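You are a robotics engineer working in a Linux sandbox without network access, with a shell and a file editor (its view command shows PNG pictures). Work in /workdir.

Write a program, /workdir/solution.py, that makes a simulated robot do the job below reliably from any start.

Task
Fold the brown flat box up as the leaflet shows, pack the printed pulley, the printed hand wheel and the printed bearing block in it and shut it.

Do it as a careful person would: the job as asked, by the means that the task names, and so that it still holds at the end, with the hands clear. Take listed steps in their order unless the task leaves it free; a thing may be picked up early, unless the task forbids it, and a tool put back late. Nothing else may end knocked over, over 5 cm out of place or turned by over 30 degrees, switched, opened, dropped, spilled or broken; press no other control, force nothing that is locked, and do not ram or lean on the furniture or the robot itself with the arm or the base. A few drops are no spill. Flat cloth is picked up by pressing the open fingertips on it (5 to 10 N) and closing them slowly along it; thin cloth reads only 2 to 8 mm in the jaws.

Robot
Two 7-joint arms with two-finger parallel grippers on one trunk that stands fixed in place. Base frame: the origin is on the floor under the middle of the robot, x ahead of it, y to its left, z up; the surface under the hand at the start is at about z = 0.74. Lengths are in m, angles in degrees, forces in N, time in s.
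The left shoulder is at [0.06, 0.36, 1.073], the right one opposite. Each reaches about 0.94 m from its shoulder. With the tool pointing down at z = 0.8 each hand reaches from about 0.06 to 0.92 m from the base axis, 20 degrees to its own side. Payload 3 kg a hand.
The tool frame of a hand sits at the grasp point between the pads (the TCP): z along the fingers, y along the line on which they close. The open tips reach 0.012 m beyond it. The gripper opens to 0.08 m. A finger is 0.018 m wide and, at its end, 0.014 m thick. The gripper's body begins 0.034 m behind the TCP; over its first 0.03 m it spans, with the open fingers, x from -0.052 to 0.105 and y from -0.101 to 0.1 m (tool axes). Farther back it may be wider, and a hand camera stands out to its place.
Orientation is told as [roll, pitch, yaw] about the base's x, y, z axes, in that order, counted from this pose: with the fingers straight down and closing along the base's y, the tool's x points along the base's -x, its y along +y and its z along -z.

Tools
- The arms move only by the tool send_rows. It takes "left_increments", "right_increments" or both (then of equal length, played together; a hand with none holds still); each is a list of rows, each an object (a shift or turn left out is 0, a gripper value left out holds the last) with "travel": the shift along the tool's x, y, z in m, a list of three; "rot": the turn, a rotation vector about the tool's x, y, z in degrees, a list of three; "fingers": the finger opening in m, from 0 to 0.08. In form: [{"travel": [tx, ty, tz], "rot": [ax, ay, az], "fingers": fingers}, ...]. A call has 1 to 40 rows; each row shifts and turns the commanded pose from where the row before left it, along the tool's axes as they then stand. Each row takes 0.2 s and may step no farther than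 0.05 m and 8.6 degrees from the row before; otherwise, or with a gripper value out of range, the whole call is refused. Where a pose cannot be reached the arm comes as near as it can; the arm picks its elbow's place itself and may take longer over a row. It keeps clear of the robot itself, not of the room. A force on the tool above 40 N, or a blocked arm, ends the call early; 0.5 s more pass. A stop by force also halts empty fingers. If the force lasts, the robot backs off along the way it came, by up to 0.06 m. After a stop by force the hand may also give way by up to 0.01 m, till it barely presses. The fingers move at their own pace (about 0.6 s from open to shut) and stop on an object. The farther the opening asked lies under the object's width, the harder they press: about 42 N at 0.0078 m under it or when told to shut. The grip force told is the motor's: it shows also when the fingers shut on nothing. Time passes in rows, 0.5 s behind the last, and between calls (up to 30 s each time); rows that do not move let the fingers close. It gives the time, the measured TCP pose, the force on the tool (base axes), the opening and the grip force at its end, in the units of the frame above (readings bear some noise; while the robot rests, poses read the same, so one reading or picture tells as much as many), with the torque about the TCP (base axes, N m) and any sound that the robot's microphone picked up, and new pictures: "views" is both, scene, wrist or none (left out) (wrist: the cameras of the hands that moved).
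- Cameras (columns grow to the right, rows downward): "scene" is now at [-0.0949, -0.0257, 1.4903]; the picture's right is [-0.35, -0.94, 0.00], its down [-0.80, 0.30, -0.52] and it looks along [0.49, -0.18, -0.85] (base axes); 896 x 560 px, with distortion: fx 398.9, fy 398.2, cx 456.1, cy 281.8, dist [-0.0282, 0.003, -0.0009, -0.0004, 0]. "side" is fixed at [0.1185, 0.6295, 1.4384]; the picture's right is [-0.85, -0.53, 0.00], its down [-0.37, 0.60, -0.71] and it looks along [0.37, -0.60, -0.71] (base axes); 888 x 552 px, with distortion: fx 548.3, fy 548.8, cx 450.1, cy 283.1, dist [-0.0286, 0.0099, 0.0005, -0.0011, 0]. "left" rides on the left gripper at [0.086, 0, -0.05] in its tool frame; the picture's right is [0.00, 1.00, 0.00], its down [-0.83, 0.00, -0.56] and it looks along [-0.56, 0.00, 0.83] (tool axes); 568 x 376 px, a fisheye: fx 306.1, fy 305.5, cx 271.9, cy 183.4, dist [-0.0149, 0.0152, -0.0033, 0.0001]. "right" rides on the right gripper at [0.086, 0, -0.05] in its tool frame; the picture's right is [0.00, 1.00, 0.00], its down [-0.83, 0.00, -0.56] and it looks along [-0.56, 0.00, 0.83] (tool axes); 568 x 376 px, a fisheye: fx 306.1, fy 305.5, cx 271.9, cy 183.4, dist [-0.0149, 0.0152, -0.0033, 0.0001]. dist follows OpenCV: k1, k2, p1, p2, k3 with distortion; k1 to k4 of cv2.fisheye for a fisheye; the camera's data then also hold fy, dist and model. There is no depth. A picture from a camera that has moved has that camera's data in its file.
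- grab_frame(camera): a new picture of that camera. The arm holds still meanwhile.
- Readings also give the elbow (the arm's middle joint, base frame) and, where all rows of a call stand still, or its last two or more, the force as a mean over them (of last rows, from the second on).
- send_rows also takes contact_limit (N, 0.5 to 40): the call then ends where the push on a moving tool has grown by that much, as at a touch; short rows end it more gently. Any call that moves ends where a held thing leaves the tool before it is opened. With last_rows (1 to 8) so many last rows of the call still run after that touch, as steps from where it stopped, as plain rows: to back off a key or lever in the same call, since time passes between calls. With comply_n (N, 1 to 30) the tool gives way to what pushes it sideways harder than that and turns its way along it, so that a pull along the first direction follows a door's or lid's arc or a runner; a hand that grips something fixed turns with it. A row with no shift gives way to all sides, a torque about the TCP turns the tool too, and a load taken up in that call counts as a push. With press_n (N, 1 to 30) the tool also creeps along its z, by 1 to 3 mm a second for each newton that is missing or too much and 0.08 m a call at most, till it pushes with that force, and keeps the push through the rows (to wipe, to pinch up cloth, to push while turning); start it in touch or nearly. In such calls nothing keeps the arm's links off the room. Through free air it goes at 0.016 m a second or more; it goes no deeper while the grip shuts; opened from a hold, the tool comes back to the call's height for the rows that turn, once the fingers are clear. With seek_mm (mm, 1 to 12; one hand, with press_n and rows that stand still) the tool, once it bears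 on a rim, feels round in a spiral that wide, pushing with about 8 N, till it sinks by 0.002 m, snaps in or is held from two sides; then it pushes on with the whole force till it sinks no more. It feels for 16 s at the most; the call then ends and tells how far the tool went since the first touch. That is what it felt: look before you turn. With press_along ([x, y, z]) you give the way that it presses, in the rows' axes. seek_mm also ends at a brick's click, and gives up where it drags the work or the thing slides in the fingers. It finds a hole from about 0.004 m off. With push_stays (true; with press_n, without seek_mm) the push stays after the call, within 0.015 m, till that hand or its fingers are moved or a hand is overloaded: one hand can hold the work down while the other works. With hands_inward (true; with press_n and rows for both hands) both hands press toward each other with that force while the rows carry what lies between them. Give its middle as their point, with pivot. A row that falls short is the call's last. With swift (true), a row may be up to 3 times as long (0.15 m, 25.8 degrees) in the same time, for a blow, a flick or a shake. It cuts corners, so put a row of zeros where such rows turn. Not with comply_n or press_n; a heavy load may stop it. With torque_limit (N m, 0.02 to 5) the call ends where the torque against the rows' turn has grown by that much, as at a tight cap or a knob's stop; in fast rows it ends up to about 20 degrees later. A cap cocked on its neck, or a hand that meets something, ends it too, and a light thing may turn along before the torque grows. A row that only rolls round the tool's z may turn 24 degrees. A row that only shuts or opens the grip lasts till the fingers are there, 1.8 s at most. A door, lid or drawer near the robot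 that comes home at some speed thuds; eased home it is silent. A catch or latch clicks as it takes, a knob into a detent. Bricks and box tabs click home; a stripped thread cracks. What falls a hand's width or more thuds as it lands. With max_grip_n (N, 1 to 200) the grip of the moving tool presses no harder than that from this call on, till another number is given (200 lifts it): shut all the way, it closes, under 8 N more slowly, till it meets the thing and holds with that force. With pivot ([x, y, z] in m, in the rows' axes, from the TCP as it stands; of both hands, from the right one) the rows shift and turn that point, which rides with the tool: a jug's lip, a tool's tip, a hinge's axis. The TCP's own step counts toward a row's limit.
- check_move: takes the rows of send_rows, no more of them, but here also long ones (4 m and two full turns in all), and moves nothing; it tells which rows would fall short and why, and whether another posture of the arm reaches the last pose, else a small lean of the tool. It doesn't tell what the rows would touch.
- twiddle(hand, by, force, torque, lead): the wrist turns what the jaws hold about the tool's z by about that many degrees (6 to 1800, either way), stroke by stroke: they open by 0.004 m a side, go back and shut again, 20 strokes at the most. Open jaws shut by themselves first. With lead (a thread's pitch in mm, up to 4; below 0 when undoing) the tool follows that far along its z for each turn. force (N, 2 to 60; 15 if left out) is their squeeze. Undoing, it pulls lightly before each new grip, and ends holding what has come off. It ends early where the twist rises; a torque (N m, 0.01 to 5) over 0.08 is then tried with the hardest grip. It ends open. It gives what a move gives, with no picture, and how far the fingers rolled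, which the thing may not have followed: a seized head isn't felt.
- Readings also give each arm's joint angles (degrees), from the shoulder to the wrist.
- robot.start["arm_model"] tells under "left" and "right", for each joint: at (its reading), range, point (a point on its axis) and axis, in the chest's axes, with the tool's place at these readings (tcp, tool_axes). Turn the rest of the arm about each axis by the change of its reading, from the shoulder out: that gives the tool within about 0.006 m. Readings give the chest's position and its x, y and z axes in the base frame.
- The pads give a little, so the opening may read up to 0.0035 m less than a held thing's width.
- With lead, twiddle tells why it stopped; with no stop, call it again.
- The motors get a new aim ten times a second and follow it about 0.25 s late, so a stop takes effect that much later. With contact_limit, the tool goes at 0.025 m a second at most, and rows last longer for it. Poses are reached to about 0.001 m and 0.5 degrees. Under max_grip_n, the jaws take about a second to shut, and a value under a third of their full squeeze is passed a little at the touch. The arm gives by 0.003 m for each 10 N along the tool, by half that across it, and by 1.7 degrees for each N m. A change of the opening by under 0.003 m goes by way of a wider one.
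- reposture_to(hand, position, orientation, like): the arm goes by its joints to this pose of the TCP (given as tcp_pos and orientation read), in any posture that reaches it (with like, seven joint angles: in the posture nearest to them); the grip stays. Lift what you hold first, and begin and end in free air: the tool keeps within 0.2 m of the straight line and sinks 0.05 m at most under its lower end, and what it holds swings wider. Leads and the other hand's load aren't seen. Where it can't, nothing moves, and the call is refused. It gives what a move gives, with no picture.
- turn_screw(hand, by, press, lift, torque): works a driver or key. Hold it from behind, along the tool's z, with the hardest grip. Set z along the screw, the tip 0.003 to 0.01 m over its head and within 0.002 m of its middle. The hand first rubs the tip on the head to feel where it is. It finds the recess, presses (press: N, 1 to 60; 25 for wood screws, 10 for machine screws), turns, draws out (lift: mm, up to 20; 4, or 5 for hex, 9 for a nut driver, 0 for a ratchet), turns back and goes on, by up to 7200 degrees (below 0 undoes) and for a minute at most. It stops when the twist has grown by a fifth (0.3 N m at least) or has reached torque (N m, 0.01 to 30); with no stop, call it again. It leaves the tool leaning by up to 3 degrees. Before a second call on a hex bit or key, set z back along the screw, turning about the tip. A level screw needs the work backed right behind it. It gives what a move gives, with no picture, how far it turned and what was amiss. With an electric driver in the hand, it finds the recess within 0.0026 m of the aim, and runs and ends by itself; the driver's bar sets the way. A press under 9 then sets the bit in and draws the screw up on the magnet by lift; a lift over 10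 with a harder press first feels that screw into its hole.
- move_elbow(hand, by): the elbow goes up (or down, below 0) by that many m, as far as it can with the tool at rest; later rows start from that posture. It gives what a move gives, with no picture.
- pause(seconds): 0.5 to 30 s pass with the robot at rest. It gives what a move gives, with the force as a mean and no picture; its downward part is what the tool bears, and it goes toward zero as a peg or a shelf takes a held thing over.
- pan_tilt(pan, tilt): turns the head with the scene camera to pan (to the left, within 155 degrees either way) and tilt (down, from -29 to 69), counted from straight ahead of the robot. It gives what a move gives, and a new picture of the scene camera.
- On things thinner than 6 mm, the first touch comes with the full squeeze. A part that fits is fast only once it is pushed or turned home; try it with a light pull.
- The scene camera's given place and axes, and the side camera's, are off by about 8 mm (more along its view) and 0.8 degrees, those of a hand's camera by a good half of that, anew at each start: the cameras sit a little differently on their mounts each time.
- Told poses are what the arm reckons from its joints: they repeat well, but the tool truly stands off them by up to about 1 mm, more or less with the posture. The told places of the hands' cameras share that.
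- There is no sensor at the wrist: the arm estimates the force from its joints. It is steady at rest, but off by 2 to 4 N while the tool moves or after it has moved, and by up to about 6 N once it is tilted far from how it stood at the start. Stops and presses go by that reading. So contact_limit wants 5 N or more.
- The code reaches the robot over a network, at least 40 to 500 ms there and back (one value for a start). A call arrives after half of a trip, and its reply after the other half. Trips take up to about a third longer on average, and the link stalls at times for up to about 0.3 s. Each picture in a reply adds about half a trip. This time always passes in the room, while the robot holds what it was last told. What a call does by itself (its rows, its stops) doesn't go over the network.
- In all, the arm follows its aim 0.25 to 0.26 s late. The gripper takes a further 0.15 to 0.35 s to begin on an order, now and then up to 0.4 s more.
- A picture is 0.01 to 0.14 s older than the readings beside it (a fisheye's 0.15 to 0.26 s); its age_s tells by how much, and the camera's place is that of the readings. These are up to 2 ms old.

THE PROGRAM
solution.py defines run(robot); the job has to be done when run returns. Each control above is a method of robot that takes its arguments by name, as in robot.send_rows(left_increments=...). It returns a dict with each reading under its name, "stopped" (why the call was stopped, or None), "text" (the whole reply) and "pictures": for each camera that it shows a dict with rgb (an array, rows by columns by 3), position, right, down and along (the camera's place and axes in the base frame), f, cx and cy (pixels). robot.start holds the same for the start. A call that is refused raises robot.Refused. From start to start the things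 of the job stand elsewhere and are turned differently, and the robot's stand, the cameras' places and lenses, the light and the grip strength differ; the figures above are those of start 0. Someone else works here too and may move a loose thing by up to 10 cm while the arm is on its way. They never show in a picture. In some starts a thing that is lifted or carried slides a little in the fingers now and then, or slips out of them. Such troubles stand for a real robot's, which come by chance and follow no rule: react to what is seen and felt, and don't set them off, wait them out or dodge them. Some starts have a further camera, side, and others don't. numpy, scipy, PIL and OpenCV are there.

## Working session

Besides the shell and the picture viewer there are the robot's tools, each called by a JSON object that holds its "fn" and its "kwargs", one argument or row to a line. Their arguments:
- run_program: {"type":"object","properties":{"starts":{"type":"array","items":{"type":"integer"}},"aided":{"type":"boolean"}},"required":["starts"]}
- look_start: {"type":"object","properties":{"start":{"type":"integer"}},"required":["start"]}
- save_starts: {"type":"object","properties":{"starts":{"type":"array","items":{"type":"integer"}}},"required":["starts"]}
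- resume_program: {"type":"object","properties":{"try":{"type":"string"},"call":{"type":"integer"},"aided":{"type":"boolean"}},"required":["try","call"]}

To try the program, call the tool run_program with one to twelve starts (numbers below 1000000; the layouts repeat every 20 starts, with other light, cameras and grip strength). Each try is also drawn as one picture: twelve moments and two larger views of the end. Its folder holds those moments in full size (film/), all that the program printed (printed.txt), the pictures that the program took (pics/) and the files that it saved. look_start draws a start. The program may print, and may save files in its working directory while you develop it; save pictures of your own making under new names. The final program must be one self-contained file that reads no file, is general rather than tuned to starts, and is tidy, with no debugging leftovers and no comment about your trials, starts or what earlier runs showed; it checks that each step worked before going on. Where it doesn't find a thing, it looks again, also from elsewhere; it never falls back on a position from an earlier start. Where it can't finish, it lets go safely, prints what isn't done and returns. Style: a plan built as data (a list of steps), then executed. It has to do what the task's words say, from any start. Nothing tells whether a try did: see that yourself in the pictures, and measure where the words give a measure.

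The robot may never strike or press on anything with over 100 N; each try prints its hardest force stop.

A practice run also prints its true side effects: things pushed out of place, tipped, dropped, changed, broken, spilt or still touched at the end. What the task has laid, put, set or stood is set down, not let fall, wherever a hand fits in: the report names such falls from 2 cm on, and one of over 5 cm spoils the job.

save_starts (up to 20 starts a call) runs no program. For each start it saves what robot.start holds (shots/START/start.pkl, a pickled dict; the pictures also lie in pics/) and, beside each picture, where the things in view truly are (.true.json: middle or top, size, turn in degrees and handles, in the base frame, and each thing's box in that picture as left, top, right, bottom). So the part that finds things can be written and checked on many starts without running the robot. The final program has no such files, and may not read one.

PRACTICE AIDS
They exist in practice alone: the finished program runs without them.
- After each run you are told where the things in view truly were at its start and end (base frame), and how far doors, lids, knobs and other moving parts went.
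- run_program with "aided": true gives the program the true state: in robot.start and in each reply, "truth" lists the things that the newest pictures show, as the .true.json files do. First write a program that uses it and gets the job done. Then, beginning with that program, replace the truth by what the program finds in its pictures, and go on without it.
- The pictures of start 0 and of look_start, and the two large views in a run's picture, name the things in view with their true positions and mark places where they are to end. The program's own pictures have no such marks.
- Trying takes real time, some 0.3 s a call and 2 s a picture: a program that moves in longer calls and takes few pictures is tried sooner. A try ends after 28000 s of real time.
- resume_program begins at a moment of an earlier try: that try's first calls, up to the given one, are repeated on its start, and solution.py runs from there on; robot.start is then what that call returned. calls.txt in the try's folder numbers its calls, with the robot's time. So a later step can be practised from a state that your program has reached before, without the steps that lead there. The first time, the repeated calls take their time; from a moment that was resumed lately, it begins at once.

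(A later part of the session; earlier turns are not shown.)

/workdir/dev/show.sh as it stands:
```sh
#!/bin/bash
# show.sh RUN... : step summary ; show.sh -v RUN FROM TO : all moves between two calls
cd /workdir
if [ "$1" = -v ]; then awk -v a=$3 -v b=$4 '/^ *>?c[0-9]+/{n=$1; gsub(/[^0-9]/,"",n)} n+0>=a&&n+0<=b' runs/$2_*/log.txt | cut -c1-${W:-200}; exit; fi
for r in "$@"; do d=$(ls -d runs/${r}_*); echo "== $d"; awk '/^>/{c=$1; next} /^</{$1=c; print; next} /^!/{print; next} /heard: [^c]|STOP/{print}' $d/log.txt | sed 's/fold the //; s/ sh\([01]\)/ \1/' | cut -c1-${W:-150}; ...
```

```bash
cd /workdir && dev/show.sh -v 045 181 225; sed -n 296,368p dev/steps.py
```

```text
>c182 t337 roll the front wall over and lock it
  c183 t341 fold_front L[0.6 89.6 79.2] e[0.6 0.3 -0.8] F[2 -1 -0] w80.0 R[-0.5 -200.0 59.5] e[-0.5 0.1 -0.5] F[-0 -1 0]  | Lbe=88 Lfe=88 Ls=76 Rbe=89 Rfe=88 Rs=77 box=[-1 0 0] y-0 t0
  c185 t342 pin L[-0.4 89.2 66.4] e[-0.4 -0.1 0.4] F[0 -2 0] w80.0  | 
  c186 t343 pin L[0.8 88.4 54.2] e[3.5 -2.3 11.1] F[2 -1 27] w77.7  | Lbe=89 Ls=78 Rbe=90 box=[-0 0 0] y-0 t0
  c187 t344 pin L[1.3 88.4 54.5] e[2.7 -2.1 9.4] F[-1 -2 23] w78.2  | 
  c188 t346 feel_floor R[-0.9 -200.4 6.5] e[-0.9 -0.3 0.5] F[0 -1 0]  | 
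  c189 t347 feel_floor R[-0.2 -199.9 3.2] e[-0.2 0.2 1.7] F[-2 -2 5]  | 
  c190 t348 feel_floor R[-0.1 -199.9 7.9] e[-0.1 0.2 -0.1] F[1 -1 -1]  | 
  c191 t349 feel_rim R[-0.1 -216.9 1.8] e[-0.1 0.2 -0.4] F[2 -0 -1]  | 
  c192 t350 feel_rim R[-0.4 -217.2 1.0] e[-0.4 -0.1 0.3] F[1 -0 -1]  | 
  c193 t351 feel_rim R[0.3 -212.1 0.4] e[0.3 -0.0 -0.3] F[1 -1 0]  | 
  c194 t352 feel_rim R[-0.3 -211.4 0.6] e[-0.3 -1.3 -0.1] F[1 -4 0]  | 
  c195 t358 lift_panel R[1.3 -195.1 53.1] e[0.3 -0.4 0.2] F[2 -1 -1]  | fw=1
  c196 t359 lift_panel R[-0.4 -220.7 50.2] e[-0.4 -0.6 -0.0] F[1 0 1]  | Rbe=90
  c197 t360 feel_rim R[0.0 -217.6 2.8] e[0.0 -0.5 0.6] F[0 -0 0]  | 
  c198 t361 feel_rim R[0.1 -216.6 0.5] e[0.1 0.5 -0.2] F[1 -1 1]  | 
  c199 t363 feel_rim R[-0.3 -212.2 0.3] e[-0.3 -0.1 -0.4] F[1 -1 2]  | 
  c200 t364 feel_rim R[0.4 -210.6 0.4] e[0.4 -0.5 -0.3] F[2 -3 2]  | 
  c201 t365 feel_rim R[0.3 -210.3 0.4] e[0.3 -2.2 -0.3] F[2 -8 2]  | 
  c202 t370 lift_panel R[1.0 -194.8 52.2] e[0.0 -1.2 -0.7] F[-0 -1 1]  | Lbe=90 Rbe=91 box=[-0 1 1] y-0 t0 fw=20 in=10 top=11
  c203 t371 lift_panel R[-0.5 -220.0 49.7] e[-0.5 0.1 -0.5] F[-2 1 2]  | box=[-0 1 0] y-0 t0 fw=3 in=-0 top=-0
  c204 t372 feel_rim R[-0.1 -217.2 1.8] e[-0.1 -0.1 -0.4] F[-1 -0 1]  | 
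  c205 t373 feel_rim R[-0.3 -217.4 0.9] e[-0.3 -0.3 0.2] F[-0 -1 1]  | 
  c206 t375 feel_rim R[0.4 -212.8 0.6] e[0.4 -0.7 -0.1] F[-1 -0 0]  | 
  c207 t376 feel_rim R[-0.3 -210.7 0.7] e[-0.3 -0.6 0.0] F[0 -1 -0]  | 
  c208 t377 feel_rim R[0.4 -209.8 0.8] e[0.4 -1.7 0.1] F[1 -4 -0]  | 
  c209 t382 lift_panel R[0.6 -194.6 52.6] e[-0.4 -1.4 -0.3] F[2 -4 -2]  | Lbe=91 Rbe=93 box=[-0 2 2] y-0 t1 bw=1 fw=22 in=8 top=9
  c211 t387 lift_panel R[-0.6 -220.5 50.5] e[-0.6 -0.4 0.3] F[1 -1 -1]  | Rbe=93 Rs=78 box=[-0 2 0] y-0 t0 fw=6 in=0 top=-0
  c212 t388 fold_front R[-0.4 -217.6 2.5] e[-0.4 -0.5 0.3] F[-0 -0 1]  | 
  c213 t390 fold_front R[0.5 -208.8 0.5] e[0.5 -1.0 -0.2] F[-1 -2 -1]  | 
  c214 t395 fold_front R[0.5 -165.5 70.3] e[0.5 -1.6 1.3] F[-3 -6 3]  | box=[1 2 0] y1 t0 fw=41 in=11 top=12
  c215 t397 fold_front R[0.4 -146.7 77.2] e[0.4 -0.3 0.2] F[-1 -4 0] w23.7  | fw=63 in=7 top=8
  c216 t399 fold_front R[0.5 -100.6 75.3] e[0.5 -1.0 -0.0] F[0 -4 3] w23.7  | Lbe=92 Lfe=106 Rfe=104 fw=93
  c217 t400 fold_front L[1.2 88.4 55.0] e[2.7 -1.6 6.9] F[3 -2 17] w78.7  | Rfe=105
  c218 t402 fold_front R[0.1 -88.4 69.9] e[0.1 -0.6 1.0] F[1 -4 5] w23.7  | Lfe=118 Ls=78 Rfe=121 Rs=78 fw=95 in=12 top=22
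  c219 t403 fold_front R[0.6 -81.4 63.4] e[0.6 -0.1 1.5] F[2 -2 4] w23.9  | top=38
  c220 t404 fold_front R[0.5 -87.0 59.8] e[0.5 1.9 2.8] F[0 1 7] w24.6  | Lfe=99 Rfe=98 fw=89 top=49
  c221 t405 fold_front R[0.4 -84.7 57.6] e[0.4 2.1 7.6] F[-2 -0 18] w25.3  | Lfe=102 Ls=78 Rfe=101 Rs=79 fw=90 in=14 top=50
  c222 t406 fold_front R[0.3 -82.3 55.9] e[0.3 3.0 12.0] F[-5 -0 30] w26.2  | Lfe=106 Rfe=105 fw=93 in=16
  c223 t407 fold_front R[1.5 -83.0 52.5] e[1.5 -4.2 13.1] F[-9 -18 33] w36.3  | Lbe=94 Lfe=108 Ls=80 Rbe=97 Rfe=110 box=[1 5 0] y1 t0 fw=94 top=53
  c224 t408 fold_front R[2.0 -79.6 55.1] e[0.0 0.0 0.0] F[2 -1 5] w36.1 STOP stopped in row 2 (right hand): the force on the tool passed its limit at 54 N (the readings are from after the stop); the c
! roll the front wall over and lock it: a move was cut short: stopped in row 2 (right hand): the force on the tool passed its limit at 54 N (the readings are from after the stop); the commanded pose i
  c225 t410 let_go L[2.2 89.3 183.5] e[-0.3 -2.3 -1.9] F[1 -0 -1] w80.0 R[2.4 -81.4 182.1] e[0.4 -1.9 -3.1] F[-2 1 -1] w36.1  | Lbe=88 Lfe=88 Ls=76 Rbe=89 Rfe=88 Rs=77 box=[1 63 0] y-0 t0 fw=52 in=4 t
EAR_TOP, GRIP_Z = 0.051, 0.01


class Job(Eyes):
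    def place_for(self, stage):
        """The place with the most room, also between the front wall and the parts that still lie about."""
        best, low, high, room = STAGES[stage]
        room = [Grid(r[:2], r[2:], 0.005).xy for r in room]
        about = [place.xy for name, place in self.table.parts.items() if not self.holds(name)]

        def cost(xy):
            lack = sum(1 - ROOM.read(self.table.top, xy + points).mean() for points in room)
            crowding = sum(max(0, np.interp(abs(x), [0.05, 0.07, 0.115, 0.135, 0.17, 0.2], [0.27, 0.235, 0.235, 0.18, 0.18, -1]) + y)
                           for x, y in np.reshape(about, (-1, 2)) - xy)
            return 30 * lack + 10 * crowding + np.linalg.norm(xy - best)

        return Frame(*min(Grid(low, np.add(high, 0.001), 0.01).xy.reshape(-1, 2), key=cost), 0)

    def lies_at(self, goal):
        return np.linalg.norm(self.box.xy - goal.xy) < 0.02 and abs(wrap(self.box.yaw - goal.yaw)) < 7

    def slide(self, stage):
        """Takes the box by its near side and slides it to its place, turning it where it is farthest from its neighbours."""
        goal, angle = self.place_for(stage), self.angles['near side']
        if self.lies_at(goal):
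            return
        grip = pose(-SIDE_X - 0.032 * cosd(angle), -0.03, CARD / 2 + 0.032 * sind(angle), 90, (angle - 90, 0), 0.035)
        above = grip + np.array([-0.05 * cosd(angle), 0, 0.05, 0, 0, 0, 0])
        self.approach(right=above)
        self.go(right=[grip], step=0.02)
        self.grip_card('right', changed(grip, jaws=0))
        turning = min(self.box.xy[0], goal.xy[0]), max(self.box.xy[1], goal.xy[1])
        way = [Frame(*turning, self.box.yaw), Frame(*turning, goal.yaw), goal]
        self.go(right=[self.box.into(place.out(changed(grip, jaws=0))) for place in way], step=0.012, turn=3)
        self.box = goal
        self.go(right=[grip])
        self.go(right=[above])

    def in_place(self, stage):
        self.look()
        return self.lies_at(self.place_for(stage))

    def grip_card(self, hand, grip):
        self.go(**{hand: [grip]})
        if not 0.0015 < self.arms.width(hand) < 0.005:
            raise Trouble('the jaws did not close on the card')

    def fold_side(self, where):
        sx, hand = ACROSS[where], {'near': 'right', 'far': 'left'}[where]
        s, holder = AWAY[hand], OTHER[hand]
        hold = pose(-sx * 0.025, -s * 0.045, 0.03, 0, (-sx * 12, -s * 18))
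        middle, end = (Panel((sx * SIDE_X, s * y), (sx, 0), SIDE_L, -s * 90) for y in (0.018, 0.066))
        self.approach(**{holder: hold, hand: changed(middle.finger(SIDE_L + 0.006, 0.1), y=s * 0.05)})
        self.pin(holder, hold, (sx * 4, 0))
        if self.angles.get(where + ' side', 0) < 25:
            self.start_panel(hand, middle, 66, 0.036)
        self.finish_panel(hand, end, 143, 0.041, (0, s * 11))

    def fold_ear(self, where, end, top=152):
        """Takes an ear in the jaws and turns it about its crease."""
        sx, sy, side = ACROSS[where], ALONG[end], self.angles[where + ' side']
        hand = 'left' if (where, end) == ('far', 'back') else 'right'
        hold = pose(0, -0.17, 0.03, 90, jaws=0.07) if hand == 'left' else pose(0.055, 0.295, 0.03, -90, (15, 12))
        up, out = np.array([sx * cosd(side), 0, sind(side)]), np.array([sx * sind(side), 0, -cosd(side)])
        root = np.array([sx * SIDE_X, sy * SIDE_Y, CARD / 2]) + 0.03 * up
        self.go(**{OTHER[hand]: self.over(OTHER[hand], hold),
                   hand: self.over(hand, pose(*root[:2], CLEAR, self.at(hand)[3], jaws=0.03))})
        first = self.easy_yaw(hand, 90 + sx * sy * top / 2) - sx * sy * top / 2

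        def grip(a, jaws, lift=0.0):
            p = root + 0.045 * (np.array([0, sy * cosd(a), 0]) - out * sind(a)) + lift * up
            return pose(*p, first + sx * sy * a, (sx * (90 - side), 0), jaws)
```

```bash
cd /workdir; ls runs/045_start2 runs/045_start2/film
```

```text
runs/045_start2:
calls.txt
film
film.png
log.txt
pics
printed.txt
solution.py
state.jsonl
text.txt
v182_scene.pkl
v182_scene.png
v184_scene.pkl
v184_scene.png
v229_scene.pkl
v229_scene.png
v232_right.pkl
v232_right.png
v235_scene.pkl
v235_scene.png
v254_scene.pkl
v254_scene.png
v257_right.pkl
v257_right.png
v260_scene.pkl
v260_scene.png
v274_scene.pkl
v274_scene.png
v277_right.pkl
v277_right.png
v280_scene.pkl
v280_scene.png
v295_scene.pkl
v295_scene.png
v298_right.pkl
v298_right.png

runs/045_start2/film:
00_113s.png
01_132s.png
02_157s.png
03_189s.png
04_225s.png
05_265s.png
06_315s.png
07_341s.png
08_403s.png
09_452s.png
10_481s.png
11_520s.png
```

```bash
cd /workdir && ls runs; tail -60 runs/030_start2/log.txt | cut -c1-220
```

```text
002_start0
003_start0
004_start0
005_start0
006_start0
007_start0
008_start0
009_start0
010_start0
011_start10
012_start2
013_start2
014_start2
015_start2
016_start2
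017_start2
018_start2
019_start2
020_start2
021_start2
022_start2
023_start2
024_start2
025_start2
026_start2
027_start2
028_start2
029_start2
030_start2
031_start2
032_start2
033_start2
034_start2
035_start2
036_start2
037_start2
038_start2
039_start2
040_start2
041_start2
042_start2
043_start2
044_start2
045_start2
c167 t299 pinch R[0.3 -90.6 12.1] e[0.3 -1.1 0.1] F[-0 -1 2] w10.1  | Lbe=88 Lfe=90 Ls=88 Rbe=87 Rfe=90 Rs=88 box=[2 -3 1] y0 t0 fw=90 in=109 top=70
     89.8 69.6 109.1 22.0
c168 t301 g14 R[0.2 -90.6 11.8] e[0.2 -1.1 -0.2] F[-1 -1 1] w9.2  | box=[1 -2 1] y0 t0 top=71
     89.9 71.0 109.2 18.1
c169 t302 g9 R[0.2 -90.6 11.7] e[0.2 -1.1 -0.3] F[-0 -1 1] w9.2  | 
     89.9 71.0 109.1 18.4
c170 t304 g6 R[0.2 -90.6 11.7] e[0.2 -1.1 -0.3] F[-0 -1 1] w9.2  | 
     89.9 71.0 109.1 18.3
c171 t305 press R[0.1 -90.1 11.3] e[0.1 -0.6 3.3] F[-3 -3 8] w9.2  | box=[2 -2 1] y0 t0
     89.9 71.1 109.0 18.1
c172 t306 press R[0.5 -89.9 11.3] e[0.5 -0.4 6.3] F[-5 -5 14] w9.2  | 
     89.9 71.2 108.9 18.9
c173 t307 press R[0.8 -89.6 11.0] e[0.8 -0.1 9.0] F[-5 -7 20] w9.2  | box=[2 -1 1] y0 t0 in=107 top=73
     90.0 72.9 107.3 18.7
c174 t308 ease R[0.1 -90.8 11.6] e[0.1 -1.3 -0.4] F[0 -1 0] w9.2  | box=[2 -3 1] y0 t0 in=107
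     89.8 73.6 106.6 18.6
c175 t309 open R[0.3 -89.8 13.2] e[0.3 -0.3 -0.8] F[0 -1 -0] w49.5  | in=105 top=74
     89.7 74.2 104.7 0.1
c176 t311 up R[0.3 -90.4 100.0] e[0.3 -0.9 0.0] F[-0 -1 0] w49.5  | 
     89.7 74.2 104.7 0.0
c178 t315 peek R[0.4 -30.9 79.3] e[0.4 -0.9 -0.7] F[1 -1 1] w79.6  | 
c179 t318 rest R[76.2 -437.6 218.8] e[0.4 -1.7 -1.2] F[-0 -0 -0]  | 
```

View /workdir/runs/045_start2/film/08_403s.png

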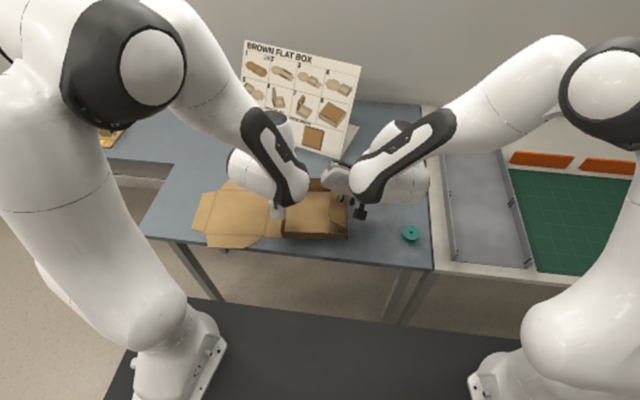

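```bash
cd /workdir && for r in 026 027 028 029; do echo == $r; cut -c1-190 runs/${r}_start2/log.txt | tail -42; done
```

```text
== 026
c135 t238 peek R[-0.0 -129.9 199.5] e[-0.0 0.1 -0.5] F[-1 -0 0] w80.0  | Lbe=88 Lfe=88 Ls=81 Rbe=88 Rfe=88 Rs=80 box=[0 0 1] y0 t0
c136 t242 rest L[104.2 362.7 220.3] e[0.5 -0.9 0.3] F[-0 -1 0] R[75.5 -434.3 220.3] e[-0.3 1.6 0.3] F[-0 -0 1]  | 
c138 t248 over L[-33.6 47.7 29.4] e[1.4 -0.3 -0.6] F[0 -1 1] R[-1.2 -190.1 59.8] e[-1.2 -0.1 -0.2] F[-0 -3 -0]  | 
c140 t250 pin L[-34.8 47.8 4.8] e[0.2 -0.2 6.0] F[-4 -0 19]  | box=[0 0 0] y0 t0
c141 t251 pin L[-34.6 47.7 4.6] e[0.4 -0.3 7.6] F[-6 0 25]  | 
c143 t254 feel R[-0.5 -190.3 3.4] e[-0.5 -0.2 1.9] F[-1 -2 4]  | 
c145 t256 low R[-0.1 -216.1 0.9] e[-0.1 -0.0 -0.2] F[0 -2 0]  | 
c146 t258 bite R[-0.2 -211.5 0.9] e[-0.2 -0.3 -0.2] F[0 -4 0]  | 
c147 t259 bite R[-0.2 -211.3 0.9] e[-0.2 -1.8 -0.2] F[0 -7 1]  | 
c148 t264 lift R[-0.2 -197.0 51.8] e[-0.2 -1.1 -0.3] F[1 -5 -1]  | box=[1 -0 0] y0 t0 fw=18 in=10 top=12
c150 t269 off R[0.2 -215.7 2.4] e[0.2 0.4 -0.2] F[0 -1 0]  | fw=6 in=1 top=1
c151 t271 bite2 R[-0.3 -210.5 0.8] e[-0.3 -1.1 -0.3] F[2 -3 -0]  | 
c152 t276 raise50 R[-0.4 -166.6 70.8] e[-0.4 -1.7 0.2] F[-0 -4 1]  | fw=42 in=10 top=12
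c153 t278 raise70 R[0.2 -148.0 79.1] e[0.2 -0.9 0.2] F[-0 -4 1] w23.7  | fw=65 in=6 top=8
c154 t281 raise100 R[0.3 -101.0 77.7] e[0.3 -1.6 0.4] F[-1 -3 1] w23.7  | Lfe=106 Rfe=105 fw=93 in=8 top=10
c155 t282 roll R[0.9 -91.3 63.8] e[0.9 -0.4 3.5] F[0 -0 9] w24.6  | Lfe=104 Rfe=103 in=13 top=34
c156 t283 roll R[0.9 -85.0 57.2] e[0.9 -0.9 2.2] F[-1 -3 8] w24.2  | Lfe=107 Rfe=106 in=11 top=51
c157 t284 roll R[1.2 -84.0 54.8] e[1.2 -0.4 5.9] F[-2 -3 16] w24.6  | Lfe=109 Rfe=109 top=58
c158 t285 roll R[1.2 -83.8 53.4] e[1.2 -0.3 9.5] F[-3 -2 23] w25.1  | Lfe=110 Ls=82 Rfe=110 Rs=82 top=63
c159 t288 unpin L[-35.0 100.0 130.2] e[-0.0 -0.0 0.2] F[0 -1 0]  | Lfe=112 Ls=83 Rfe=112 Rs=83 in=10 top=69
c160 t290 rest L[103.8 364.3 219.8] e[0.0 0.7 -0.2] F[1 -1 -0]  | Ls=84 Rs=84 in=9 top=71
c161 t291 wipe R[1.4 -83.6 52.0] e[1.4 -0.2 12.1] F[-6 -8 30] w24.6  | Lfe=112 Rfe=112 top=72
c162 t292 wipe R[3.2 -83.9 55.8] e[0.0 0.0 0.0] F[-1 -2 7] w24.2 STOP stopped in row 1 (right hand): the force on the tool passed its limit at 44 N (the readings are from after the | Lfe=104
== 027
c155 t282 roll R[0.6 -89.0 70.9] e[0.6 -1.2 1.9] F[-2 -2 6] w24.2  | Lbe=88 Lfe=108 Ls=80 Rbe=88 Rfe=108 Rs=80 box=[1 -0 0] y0 t0 fw=93 in=13 top=27
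c156 t283 roll R[0.4 -82.1 63.7] e[0.4 -0.7 1.7] F[-2 -2 4] w24.2  | top=42
c157 t284 roll R[0.4 -88.2 60.5] e[0.4 0.7 3.6] F[0 1 8] w24.6  | Lfe=91 Rfe=93 fw=86 in=15 top=52
c158 t285 roll R[0.4 -86.3 55.0] e[0.4 0.6 5.1] F[-1 1 12] w24.8  | Ls=84 Rfe=96 Rs=83 fw=85 in=16 top=66
c159 t286 roll R[0.6 -84.6 48.8] e[0.6 0.8 4.8] F[-2 -1 11] w25.3  | Ls=88 Rfe=98 Rs=88 fw=86 in=14 top=82
c160 t289 unpin L[-34.9 100.6 130.0] e[0.1 0.6 -0.0] F[1 -1 -1]  | Rs=89 in=14 top=85
c161 t291 rest L[103.9 363.8 220.5] e[0.1 0.2 0.5] F[-0 -1 -0]  | Ls=88 top=87
c162 t292 wipe R[1.0 -84.1 45.5] e[1.0 -0.6 5.6] F[-5 -5 14] w24.4  | Lfe=90 Ls=90 Rfe=96 Rs=92 in=14 top=94
c163 t293 wipe R[1.3 -83.6 45.7] e[1.3 -0.5 9.8] F[-4 -8 23] w23.9  | box=[2 -0 0] y0 t0 fw=86 in=17
c164 t294 wipe R[2.0 -82.7 45.7] e[2.0 0.2 14.3] F[-7 -9 31] w23.7  | Rfe=95 box=[3 2 0] y0 t0 in=23 top=92
c165 t295 wipe R[1.4 -82.4 29.7] e[1.4 0.2 3.7] F[-2 -6 12] w24.8  | Rfe=90 Rs=90 box=[2 -1 1] y0 t0 fw=88 in=50 top=98
c166 t296 w15 R[1.0 -85.5 28.5] e[1.0 2.0 4.5] F[-3 2 8] w18.2  | box=[2 -1 0] y0 t0 in=63 top=96
c167 t297 pinch R[1.1 -86.0 28.4] e[1.1 3.0 4.4] F[-2 2 8] w16.6  | Ls=89 Rs=89 in=73 top=90
c168 t298 open R[-0.0 -90.8 26.3] e[-0.0 -0.8 0.3] F[-1 -1 1] w60.0  | box=[2 -5 0] y0 t0 fw=87 in=53 top=83
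c169 t299 up R[0.6 -91.1 99.6] e[0.6 -1.1 -0.4] F[0 -2 -0] w60.0  | Lfe=87 Ls=81 Rfe=87 Rs=80 box=[2 -9 1] y0 t0 fw=50 in=35 top=54
c171 t303 peek R[0.8 -131.3 149.7] e[0.8 -1.3 -0.3] F[1 -1 0] w80.0  | 
c172 t306 rest R[76.5 -437.7 219.4] e[0.6 -1.7 -0.6] F[-0 -0 1]  | 
== 028
c162 t293 wipe R[1.3 -80.1 42.3] e[1.3 -1.3 2.9] F[-0 -4 8] w36.3  | Lbe=88 Lfe=95 Ls=89 Rbe=87 Rfe=98 Rs=90 box=[2 4 0] y0 t0 fw=91 in=12 top=90
c163 t294 wipe R[1.2 -77.3 37.3] e[1.2 0.3 3.0] F[1 -1 5] w36.6  | Lfe=93 Ls=91 Rfe=94 in=20 top=98
c164 t295 wipe R[0.9 -76.2 28.3] e[0.9 0.4 2.3] F[-1 -0 3] w36.3  | box=[2 -0 0] y0 t0 in=35
c165 t297 wipe R[0.0 -80.3 16.9] e[0.0 -0.7 -0.1] F[-2 0 1] w45.5  | Lfe=90 Ls=90 Rfe=90 Rs=90 box=[2 -9 0] y0 t0 fw=88 in=39 top=94
c166 t298 wipe R[-0.0 -84.6 12.2] e[-0.0 -1.0 0.2] F[-1 -0 2] w23.5  | Lbe=88 box=[2 -3 2] y0 t1 bw=1 fw=89 in=70 top=91
c167 t300 wipe R[0.2 -90.1 11.5] e[0.2 -1.1 -0.5] F[-0 -1 1] w9.0  | Ls=88 Rbe=86 Rs=88 box=[2 -2 1] y0 t0 bw=-0 fw=90 in=110 top=71
c168 t301  R[0.3 -90.2 11.4] e[0.3 -1.2 -0.6] F[-1 -1 1] w9.0  | 
c169 t302 press R[0.6 -89.8 11.1] e[0.6 -0.8 5.1] F[-2 -4 11] w9.0  | 
c171 t304 open R[0.4 -90.9 13.7] e[0.4 -0.9 -0.3] F[-0 -0 1] w59.8  | in=106
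c172 t305 up R[0.7 -90.8 99.8] e[0.7 -0.8 -0.2] F[1 -2 -0] w59.8  | 
c174 t309 peek R[0.1 -131.1 149.8] e[0.1 -1.1 -0.2] F[1 -1 -1] w79.8  | 
c175 t312 rest R[76.5 -436.2 218.7] e[0.7 -0.3 -1.3] F[-0 -1 -1]  | 
== 029
c173 t307 down R[-19.3 -89.9 14.1] e[0.7 -0.4 0.1] F[1 -0 0] w29.9  | Lbe=87 Lfe=90 Ls=88 Rbe=86 Rfe=90 Rs=88 box=[2 -2 1] y0 t0 fw=90 in=106 top=70
c174 t308 w15 R[-19.5 -90.4 13.9] e[0.5 -0.9 -0.1] F[1 -1 0] w15.0  | 
c175 t310 w10.5 R[-19.5 -90.3 13.9] e[0.5 -0.8 -0.1] F[1 -1 0] w11.5  | box=[2 -3 1] y0 t0
c176 t311  R[-19.5 -90.3 14.0] e[0.5 -0.8 0.0] F[1 -1 0] w11.5  | 
69.8 106.7
c177 t312 press R[-19.2 -90.0 12.2] e[0.8 -0.5 3.2] F[-0 -3 8] w11.5  | box=[2 -3 0] y0 t0
69.9 106.8
c178 t313 press R[-19.3 -90.1 9.9] e[0.7 -0.6 3.9] F[0 -4 9] w11.7  | box=[2 -3 1] y0 t0
70.0 106.8
c179 t314 press R[-19.1 -90.1 9.9] e[0.9 -0.6 6.9] F[-2 -6 16] w11.7  | 
70.0 106.8
c180 t315 pinch R[-19.2 -90.5 10.0] e[0.0 0.0 0.0] F[0 -2 2] w9.2 STOP stopped in row 1 (right hand): the force on the tool passed its limit at 40 N (the readings are from after the | box=[2
```

```bash
cd /workdir && dev/show.sh 043 044; dev/show.sh -v 044 181 215
```

```text
== runs/043_start2
>c0 ok find the flat box 0.72 (0.467 0.126 25) err[-1 -0] 0.3
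>c15 ok near side up 0.82 (0.468 0.126 27) err[-1 0] -0.2 Ls=76/75
>c49 ok make room for the walls 0.96 (0.461 0.120 0) err[-1 -0] -0.0
! far side up: the box has been moved
>c65 FAIL far side up 0.96 (0.461 0.120 0) err[-1 -0] -0.0 Rs=0/0
! far side up: the box has been moved
>c77 FAIL far side up 0.96 (0.461 0.120 -0) err[-1 -0] 0.0 Rs=0/0
! far side up: the box has been moved
>c89 FAIL far side up 0.95 (0.461 0.120 -0) err[-1 -0] 0.0 Rs=0/0
! far side up: the box has been moved
>c100 FAIL far side up 0.96 (0.461 0.120 -0) err[-1 -0] 0.0 Rs=0/0
! Not done: far side up; fold the near front ear in; fold the far front ear in; fold the near back ear in; fold the far back ear in; roll the front wa
== runs/044_start2
>c66 ok far side up 0.90 (0.456 0.121 4) err[-1 -1] 0.1 Rs=78/76
>c102 ok near front ear in 0.88 (0.457 0.120 4) err[-1 -1] -0.5 Lfe=81/88
>c121 ok far front ear in 0.82 (0.457 0.120 5) err[-1 -1] 0.2 Lfe=82/88 Rfe=89/88
>c140 ok near back ear in 0.83 (0.457 0.120 5) err[-1 -0] -0.4 Lfe=82/88 Lbe=90/88
>c159 ok far back ear in 0.81 (0.457 0.119 5) err[-1 0] -0.1 Lfe=82/88 Rbe=90/89
  c222 t414 fold_front R[3.7 -77.0 52.7] e[0.0 0.0 0.0] F[2 -1 6] w36.1 STOP stopped in row 2 (right hand): the force on the tool passed its limit at 
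! roll the front wall over and lock it: a move was cut short: stopped in row 2 (right hand): the force on the tool passed its limit at 53 N (the readi
>c181 FAIL roll the front wall over and lock it 0.69 (0.456 0.156 5) err[-1 -0] -0.4 fw=35/50 top=73/47 in=88/2
! roll the front wall over and lock it: the rim of a panel was not felt
  c249 t452 let_go L[-39.3 49.0 9.7] e[0.0 0.0 0.0] F[-1 0 0] STOP stopped in row 3 (right hand): the force on the tool passed its limit at 40 N (the 
>c231 FAIL roll the front wall over and lock it 0.81 (0.458 0.151 5) err[-1 -1] -0.4 top=45/66 in=24/1
! roll the front wall over and lock it: the rim of a panel was not felt
>c257 FAIL roll the front wall over and lock it 0.80 (0.457 0.152 5) err[-1 -1] -0.4 top=45/66 in=25/1
  c290 t514 feel_floor R[1.3 -198.3 7.8] e[0.0 0.0 0.0] F[-1 -1 2] w11.5 STOP stopped in row 6 (right hand): the force on the tool passed its limit at
! roll the front wall over and lock it: a move was cut short: stopped in row 6 (right hand): the force on the tool passed its limit at 41 N (the readi
>c283 FAIL roll the front wall over and lock it 0.82 (0.458 0.152 5) err[-1 -1] -0.4 top=45/66 in=25/2
! Not done: roll the front wall over and lock it; pack the pulley; pack the hand wheel; pack the bearing block; make room for the wings; far wing in; 
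>c181 t337 roll the front wall over and lock it
  c182 t341 fold_front L[-34.5 48.6 28.6] e[0.5 0.6 -1.4] F[1 -0 0] R[-0.1 -200.6 60.4] e[-0.1 -0.5 0.4] F[1 0 0]  | box=[-1 0 0] y-0 t0
  c184 t342 pin L[-35.1 47.4 9.6] e[-0.1 -0.6 0.6] F[1 -1 2]  | 
  c185 t344 pin L[-34.6 47.7 4.6] e[3.4 -1.5 8.1] F[1 -2 21]  | 
  c186 t344 pin L[-34.6 47.6 4.4] e[4.4 -1.1 11.0] F[1 -0 30]  | 
  c187 t347 feel_floor R[-0.4 -200.5 5.9] e[-0.4 -0.4 -0.1] F[-0 -1 -0]  | 
  c188 t348 feel_floor R[-1.0 -199.7 3.0] e[-1.0 0.4 1.5] F[-1 -2 3]  | 
  c189 t348 feel_floor R[-0.7 -199.8 8.1] e[-0.7 0.3 0.1] F[1 -1 -1]  | 
  c190 t350 feel_rim R[-0.6 -216.6 1.7] e[-0.6 0.5 -0.3] F[-0 -0 -0]  | 
  c191 t351 feel_rim R[-0.3 -216.7 0.6] e[-0.3 0.4 0.1] F[-0 -1 0]  | 
  c192 t352 feel_rim R[-0.1 -212.9 1.1] e[-0.1 -0.8 0.6] F[-0 1 0]  | 
  c193 t353 feel_rim R[-0.2 -211.6 0.8] e[-0.2 -1.5 0.3] F[1 -2 0]  | 
  c194 t354 feel_rim R[-0.2 -211.3 0.7] e[-0.2 -3.2 0.2] F[-1 -8 1]  | 
  c195 t360 lift_panel R[0.8 -194.0 55.4] e[0.1 -0.1 -0.0] F[0 1 0]  | box=[-0 0 0] y-0 t0 fw=1 top=-1
  c196 t361 lift_panel R[-0.0 -220.0 53.5] e[-0.0 0.1 0.0] F[0 1 1]  | 
  c197 t362 feel_rim R[0.4 -217.6 2.8] e[0.4 -0.5 0.8] F[1 -1 2]  | 
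  c198 t363 feel_rim R[-0.4 -216.4 0.5] e[-0.4 0.7 0.0] F[1 -1 3]  | 
  c199 t364 feel_rim R[-0.2 -212.8 0.3] e[-0.2 -0.7 -0.2] F[1 -4 4]  | 
  c200 t366 feel_rim R[-0.3 -211.2 0.4] e[-0.3 -1.1 -0.1] F[-1 -4 5]  | 
  c201 t371 lift_panel R[-0.1 -194.4 53.9] e[-0.8 -0.6 -1.5] F[-2 -2 2]  | fw=22 in=9 top=10
  c202 t372 lift_panel R[-0.4 -220.4 53.1] e[-0.4 -0.3 -0.4] F[-1 1 1]  | fw=4 in=-0 top=-0
  c203 t374 feel_rim R[-0.2 -216.3 1.7] e[-0.2 0.8 -0.3] F[-1 -2 0]  | 
  c204 t374 feel_rim R[0.2 -217.6 0.4] e[0.2 -0.5 -0.1] F[-1 -2 2]  | 
  c205 t376 feel_rim R[0.5 -213.2 0.3] e[0.5 -1.1 -0.2] F[-1 -3 2]  | 
  c206 t377 feel_rim R[0.3 -211.1 0.3] e[0.3 -1.0 -0.2] F[-1 -2 -1]  | 
  c207 t378 feel_rim R[0.3 -210.6 0.2] e[0.3 -2.5 -0.3] F[0 -6 0]  | 
  c208 t384 lift_panel R[0.8 -194.8 55.0] e[0.0 -1.5 -0.4] F[0 -3 -2]  | fw=25 in=7 top=8
  c210 t388 lift_panel R[-0.2 -220.5 52.8] e[-0.2 -0.4 -0.7] F[-0 -0 1]  | fw=7 in=0 top=-0
  c211 t389 fold_front R[0.5 -217.9 1.8] e[0.5 -0.8 -0.2] F[1 -1 -0]  | 
  c212 t391 fold_front R[-0.4 -209.7 0.3] e[-0.4 -1.1 -0.2] F[2 -3 0]  | 
  c213 t396 fold_front R[-0.4 -165.7 69.4] e[-0.4 -1.3 0.0] F[0 -5 0]  | fw=42 in=10 top=12
  c214 t398 fold_front R[-0.6 -146.9 77.1] e[-0.6 -0.2 -0.4] F[-2 -2 -0] w23.7  | fw=65 in=7 top=8
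  c215 t401 fold_front R[-0.5 -100.0 75.8] e[-0.5 -0.4 -0.1] F[1 -3 1] w23.7  | Lfe=106 Rfe=108 fw=94 in=8 top=10
```

```bash
cd /workdir && dev/show.sh -v 044 215 226; dev/show.sh -v 044 66 101; nproc; free -g
```

```text
  c215 t401 fold_front R[-0.5 -100.0 75.8] e[-0.5 -0.4 -0.1] F[1 -3 1] w23.7  | Lfe=106 Rfe=108 fw=94 in=8 top=10
  c216 t404 fold_front R[-0.6 -82.7 51.4] e[-0.6 2.6 7.4] F[-2 3 20] w25.8  | Lfe=116 Ls=83 Rfe=112 Rs=84 fw=90 in=11 top=73
  c217 t407 fold_front L[-34.5 100.1 130.3] e[0.5 0.1 0.3] F[-0 -2 0]  | Ls=84 Rs=85 in=10 top=76
  c218 t410 rest L[128.6 370.0 218.7] e[2.2 -1.3 -1.3] F[0 -1 -0]  | Lfe=117 Ls=85 Rs=86 top=78
  c220 t412 fold_front R[1.8 -79.5 46.0] e[1.8 -0.6 6.6] F[-1 -6 19] w36.6  | Lfe=115 Ls=89 Rfe=111 Rs=89 box=[2 6 0] y-0 t0 fw=91 in=7 top=84
  c221 t413 fold_front R[2.6 -78.4 49.1] e[2.6 -0.8 14.9] F[-6 -12 34] w35.7  | Ls=90 box=[2 8 0] y1 t0 in=8 top=84
  c222 t414 fold_front R[3.7 -77.0 52.7] e[0.0 0.0 0.0] F[2 -1 6] w36.1 STOP stopped in row 2 (right hand): the force on the tool passed its limit at 53 N (the readings are from after the stop); the c
! roll the front wall over and lock it: a move was cut short: stopped in row 2 (right hand): the force on the tool passed its limit at 53 N (the readings are from after the stop); the commanded pose i
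  c223 t415 let_go L[126.5 370.3 229.9] e[-0.1 -0.6 0.0] F[1 -1 -0]  | Lfe=106 Rfe=103 top=83
  c224 t417 let_go R[4.2 -76.4 178.4] e[0.5 0.6 -4.2] F[1 -2 -0] w36.1  | Lfe=88 Ls=76 Rfe=88 Rs=77 box=[1 37 0] y-0 t0 fw=50 in=2 top=47
  c225 t420 rest L[126.3 370.7 219.9] e[-0.1 -0.6 -0.1] F[1 -1 0] R[54.3 -425.1 220.7] e[-0.4 0.5 0.7] F[-1 1 2]  | 
>c66 t115 fold the far side up
  c67 t119 fold_side R[-24.5 -43.6 31.3] e[0.5 1.4 1.3] F[0 -0 -0] L[157.7 50.9 99.0] e[0.2 0.9 -1.0] F[1 -1 2]  | Ls=76 box=[-1 -0 1] y-0 t0
  c69 t120 pin R[-25.4 -44.3 11.1] e[-0.4 0.7 0.1] F[0 -1 -0]  | 
  c70 t121 pin R[-25.5 -44.5 6.2] e[0.6 3.0 7.9] F[1 4 15]  | box=[-1 -0 0] y-0 t0
  c71 t122 pin R[-25.4 -44.6 6.1] e[-0.5 1.9 10.2] F[-4 -1 21]  | 
  c72 t123 pin R[-25.4 -44.5 6.1] e[0.1 2.8 12.2] F[-3 1 25]  | 
  c73 t124 start_panel L[158.3 19.5 39.3] e[0.8 1.5 -0.7] F[2 -0 2]  | 
  c74 t125 feel_floor L[140.2 19.1 5.5] e[0.7 1.1 -0.5] F[1 0 1]  | 
  c75 t126 feel_floor L[139.9 18.4 3.1] e[0.4 0.4 1.6] F[1 1 4]  | 
  c76 t127 feel_floor L[139.4 18.3 7.9] e[-0.1 0.3 -0.1] F[1 -0 -0]  | 
  c77 t128 feel_rim L[156.2 18.0 1.5] e[-0.3 0.0 -0.6] F[0 -0 1]  | 
  c78 t129 feel_rim L[157.0 18.2 0.9] e[0.5 0.2 0.3] F[1 -0 0]  | 
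  c79 t130 feel_rim L[151.8 17.4 1.2] e[0.3 -0.6 0.6] F[0 -2 0]  | 
  c80 t131 feel_rim L[149.7 17.3 1.1] e[0.2 -0.7 0.5] F[0 -1 1]  | 
  c81 t132 feel_rim L[149.3 17.4 1.1] e[1.8 -0.6 0.5] F[4 -1 1]  | 
  c82 t137 lift_panel L[139.3 19.9 29.1] e[3.2 1.6 0.4] F[8 3 -0]  | Rs=33 box=[-2 -0 0] y1 t0
  c83 t138 lift_panel L[158.8 17.2 28.3] e[-0.7 -0.8 -0.4] F[-1 -0 1]  | Rs=10
  c84 t139 feel_rim L[156.5 17.1 2.1] e[-0.0 -0.9 0.0] F[1 -0 1]  | 
  c85 t140 feel_rim L[156.8 18.6 0.1] e[0.3 0.6 -0.5] F[1 -1 1]  | 
  c86 t141 feel_rim L[151.9 18.2 0.7] e[0.4 0.2 0.1] F[1 -1 0]  | 
  c87 t142 feel_rim L[149.2 18.1 0.5] e[-0.3 0.1 -0.1] F[1 -1 -1]  | 
  c88 t143 feel_rim L[147.8 18.8 0.3] e[0.3 0.8 -0.3] F[2 -2 -1]  | 
  c89 t144 feel_rim L[146.8 19.0 1.0] e[1.3 1.0 0.4] F[5 -1 -0]  | 
  c90 t147 sweep_panel L[118.7 19.5 37.1] e[2.8 1.2 2.0] F[8 -1 2]  | Rs=65 box=[-3 -0 0] y1 t0
  c92 t151 sweep_panel L[159.6 19.0 40.9] e[0.1 1.0 -0.1] F[0 -1 0]  | Rs=33
  c93 t152 finish_panel L[159.5 67.1 9.6] e[-0.0 1.1 -0.4] F[2 -1 0]  | 
  c94 t157 sweep_panel L[67.0 66.6 30.3] e[0.7 0.3 3.2] F[2 -0 8]  | Rs=130 box=[-6 2 0] y4 t0
  c96 t167 sweep_panel L[160.0 66.8 45.5] e[0.5 0.8 -0.5] F[1 -1 1]  | Rs=76
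  c97 t170 rest L[91.1 381.2 219.4] e[1.7 1.3 -0.6] F[1 0 -1] R[87.8 -421.2 219.6] e[-1.5 -1.1 -0.4] F[0 -1 -0]  | box=[-6 -0 0] y4 t0
  c99 t174 view R[9.8 -11.0 179.9] e[-0.1 0.0 -0.1] F[-0 -0 0] w80.0  | 
2
               total        used        free      shared  buff/cache   available
Mem:               3           0           3           0           0           3
Swap:              0           0           0
```

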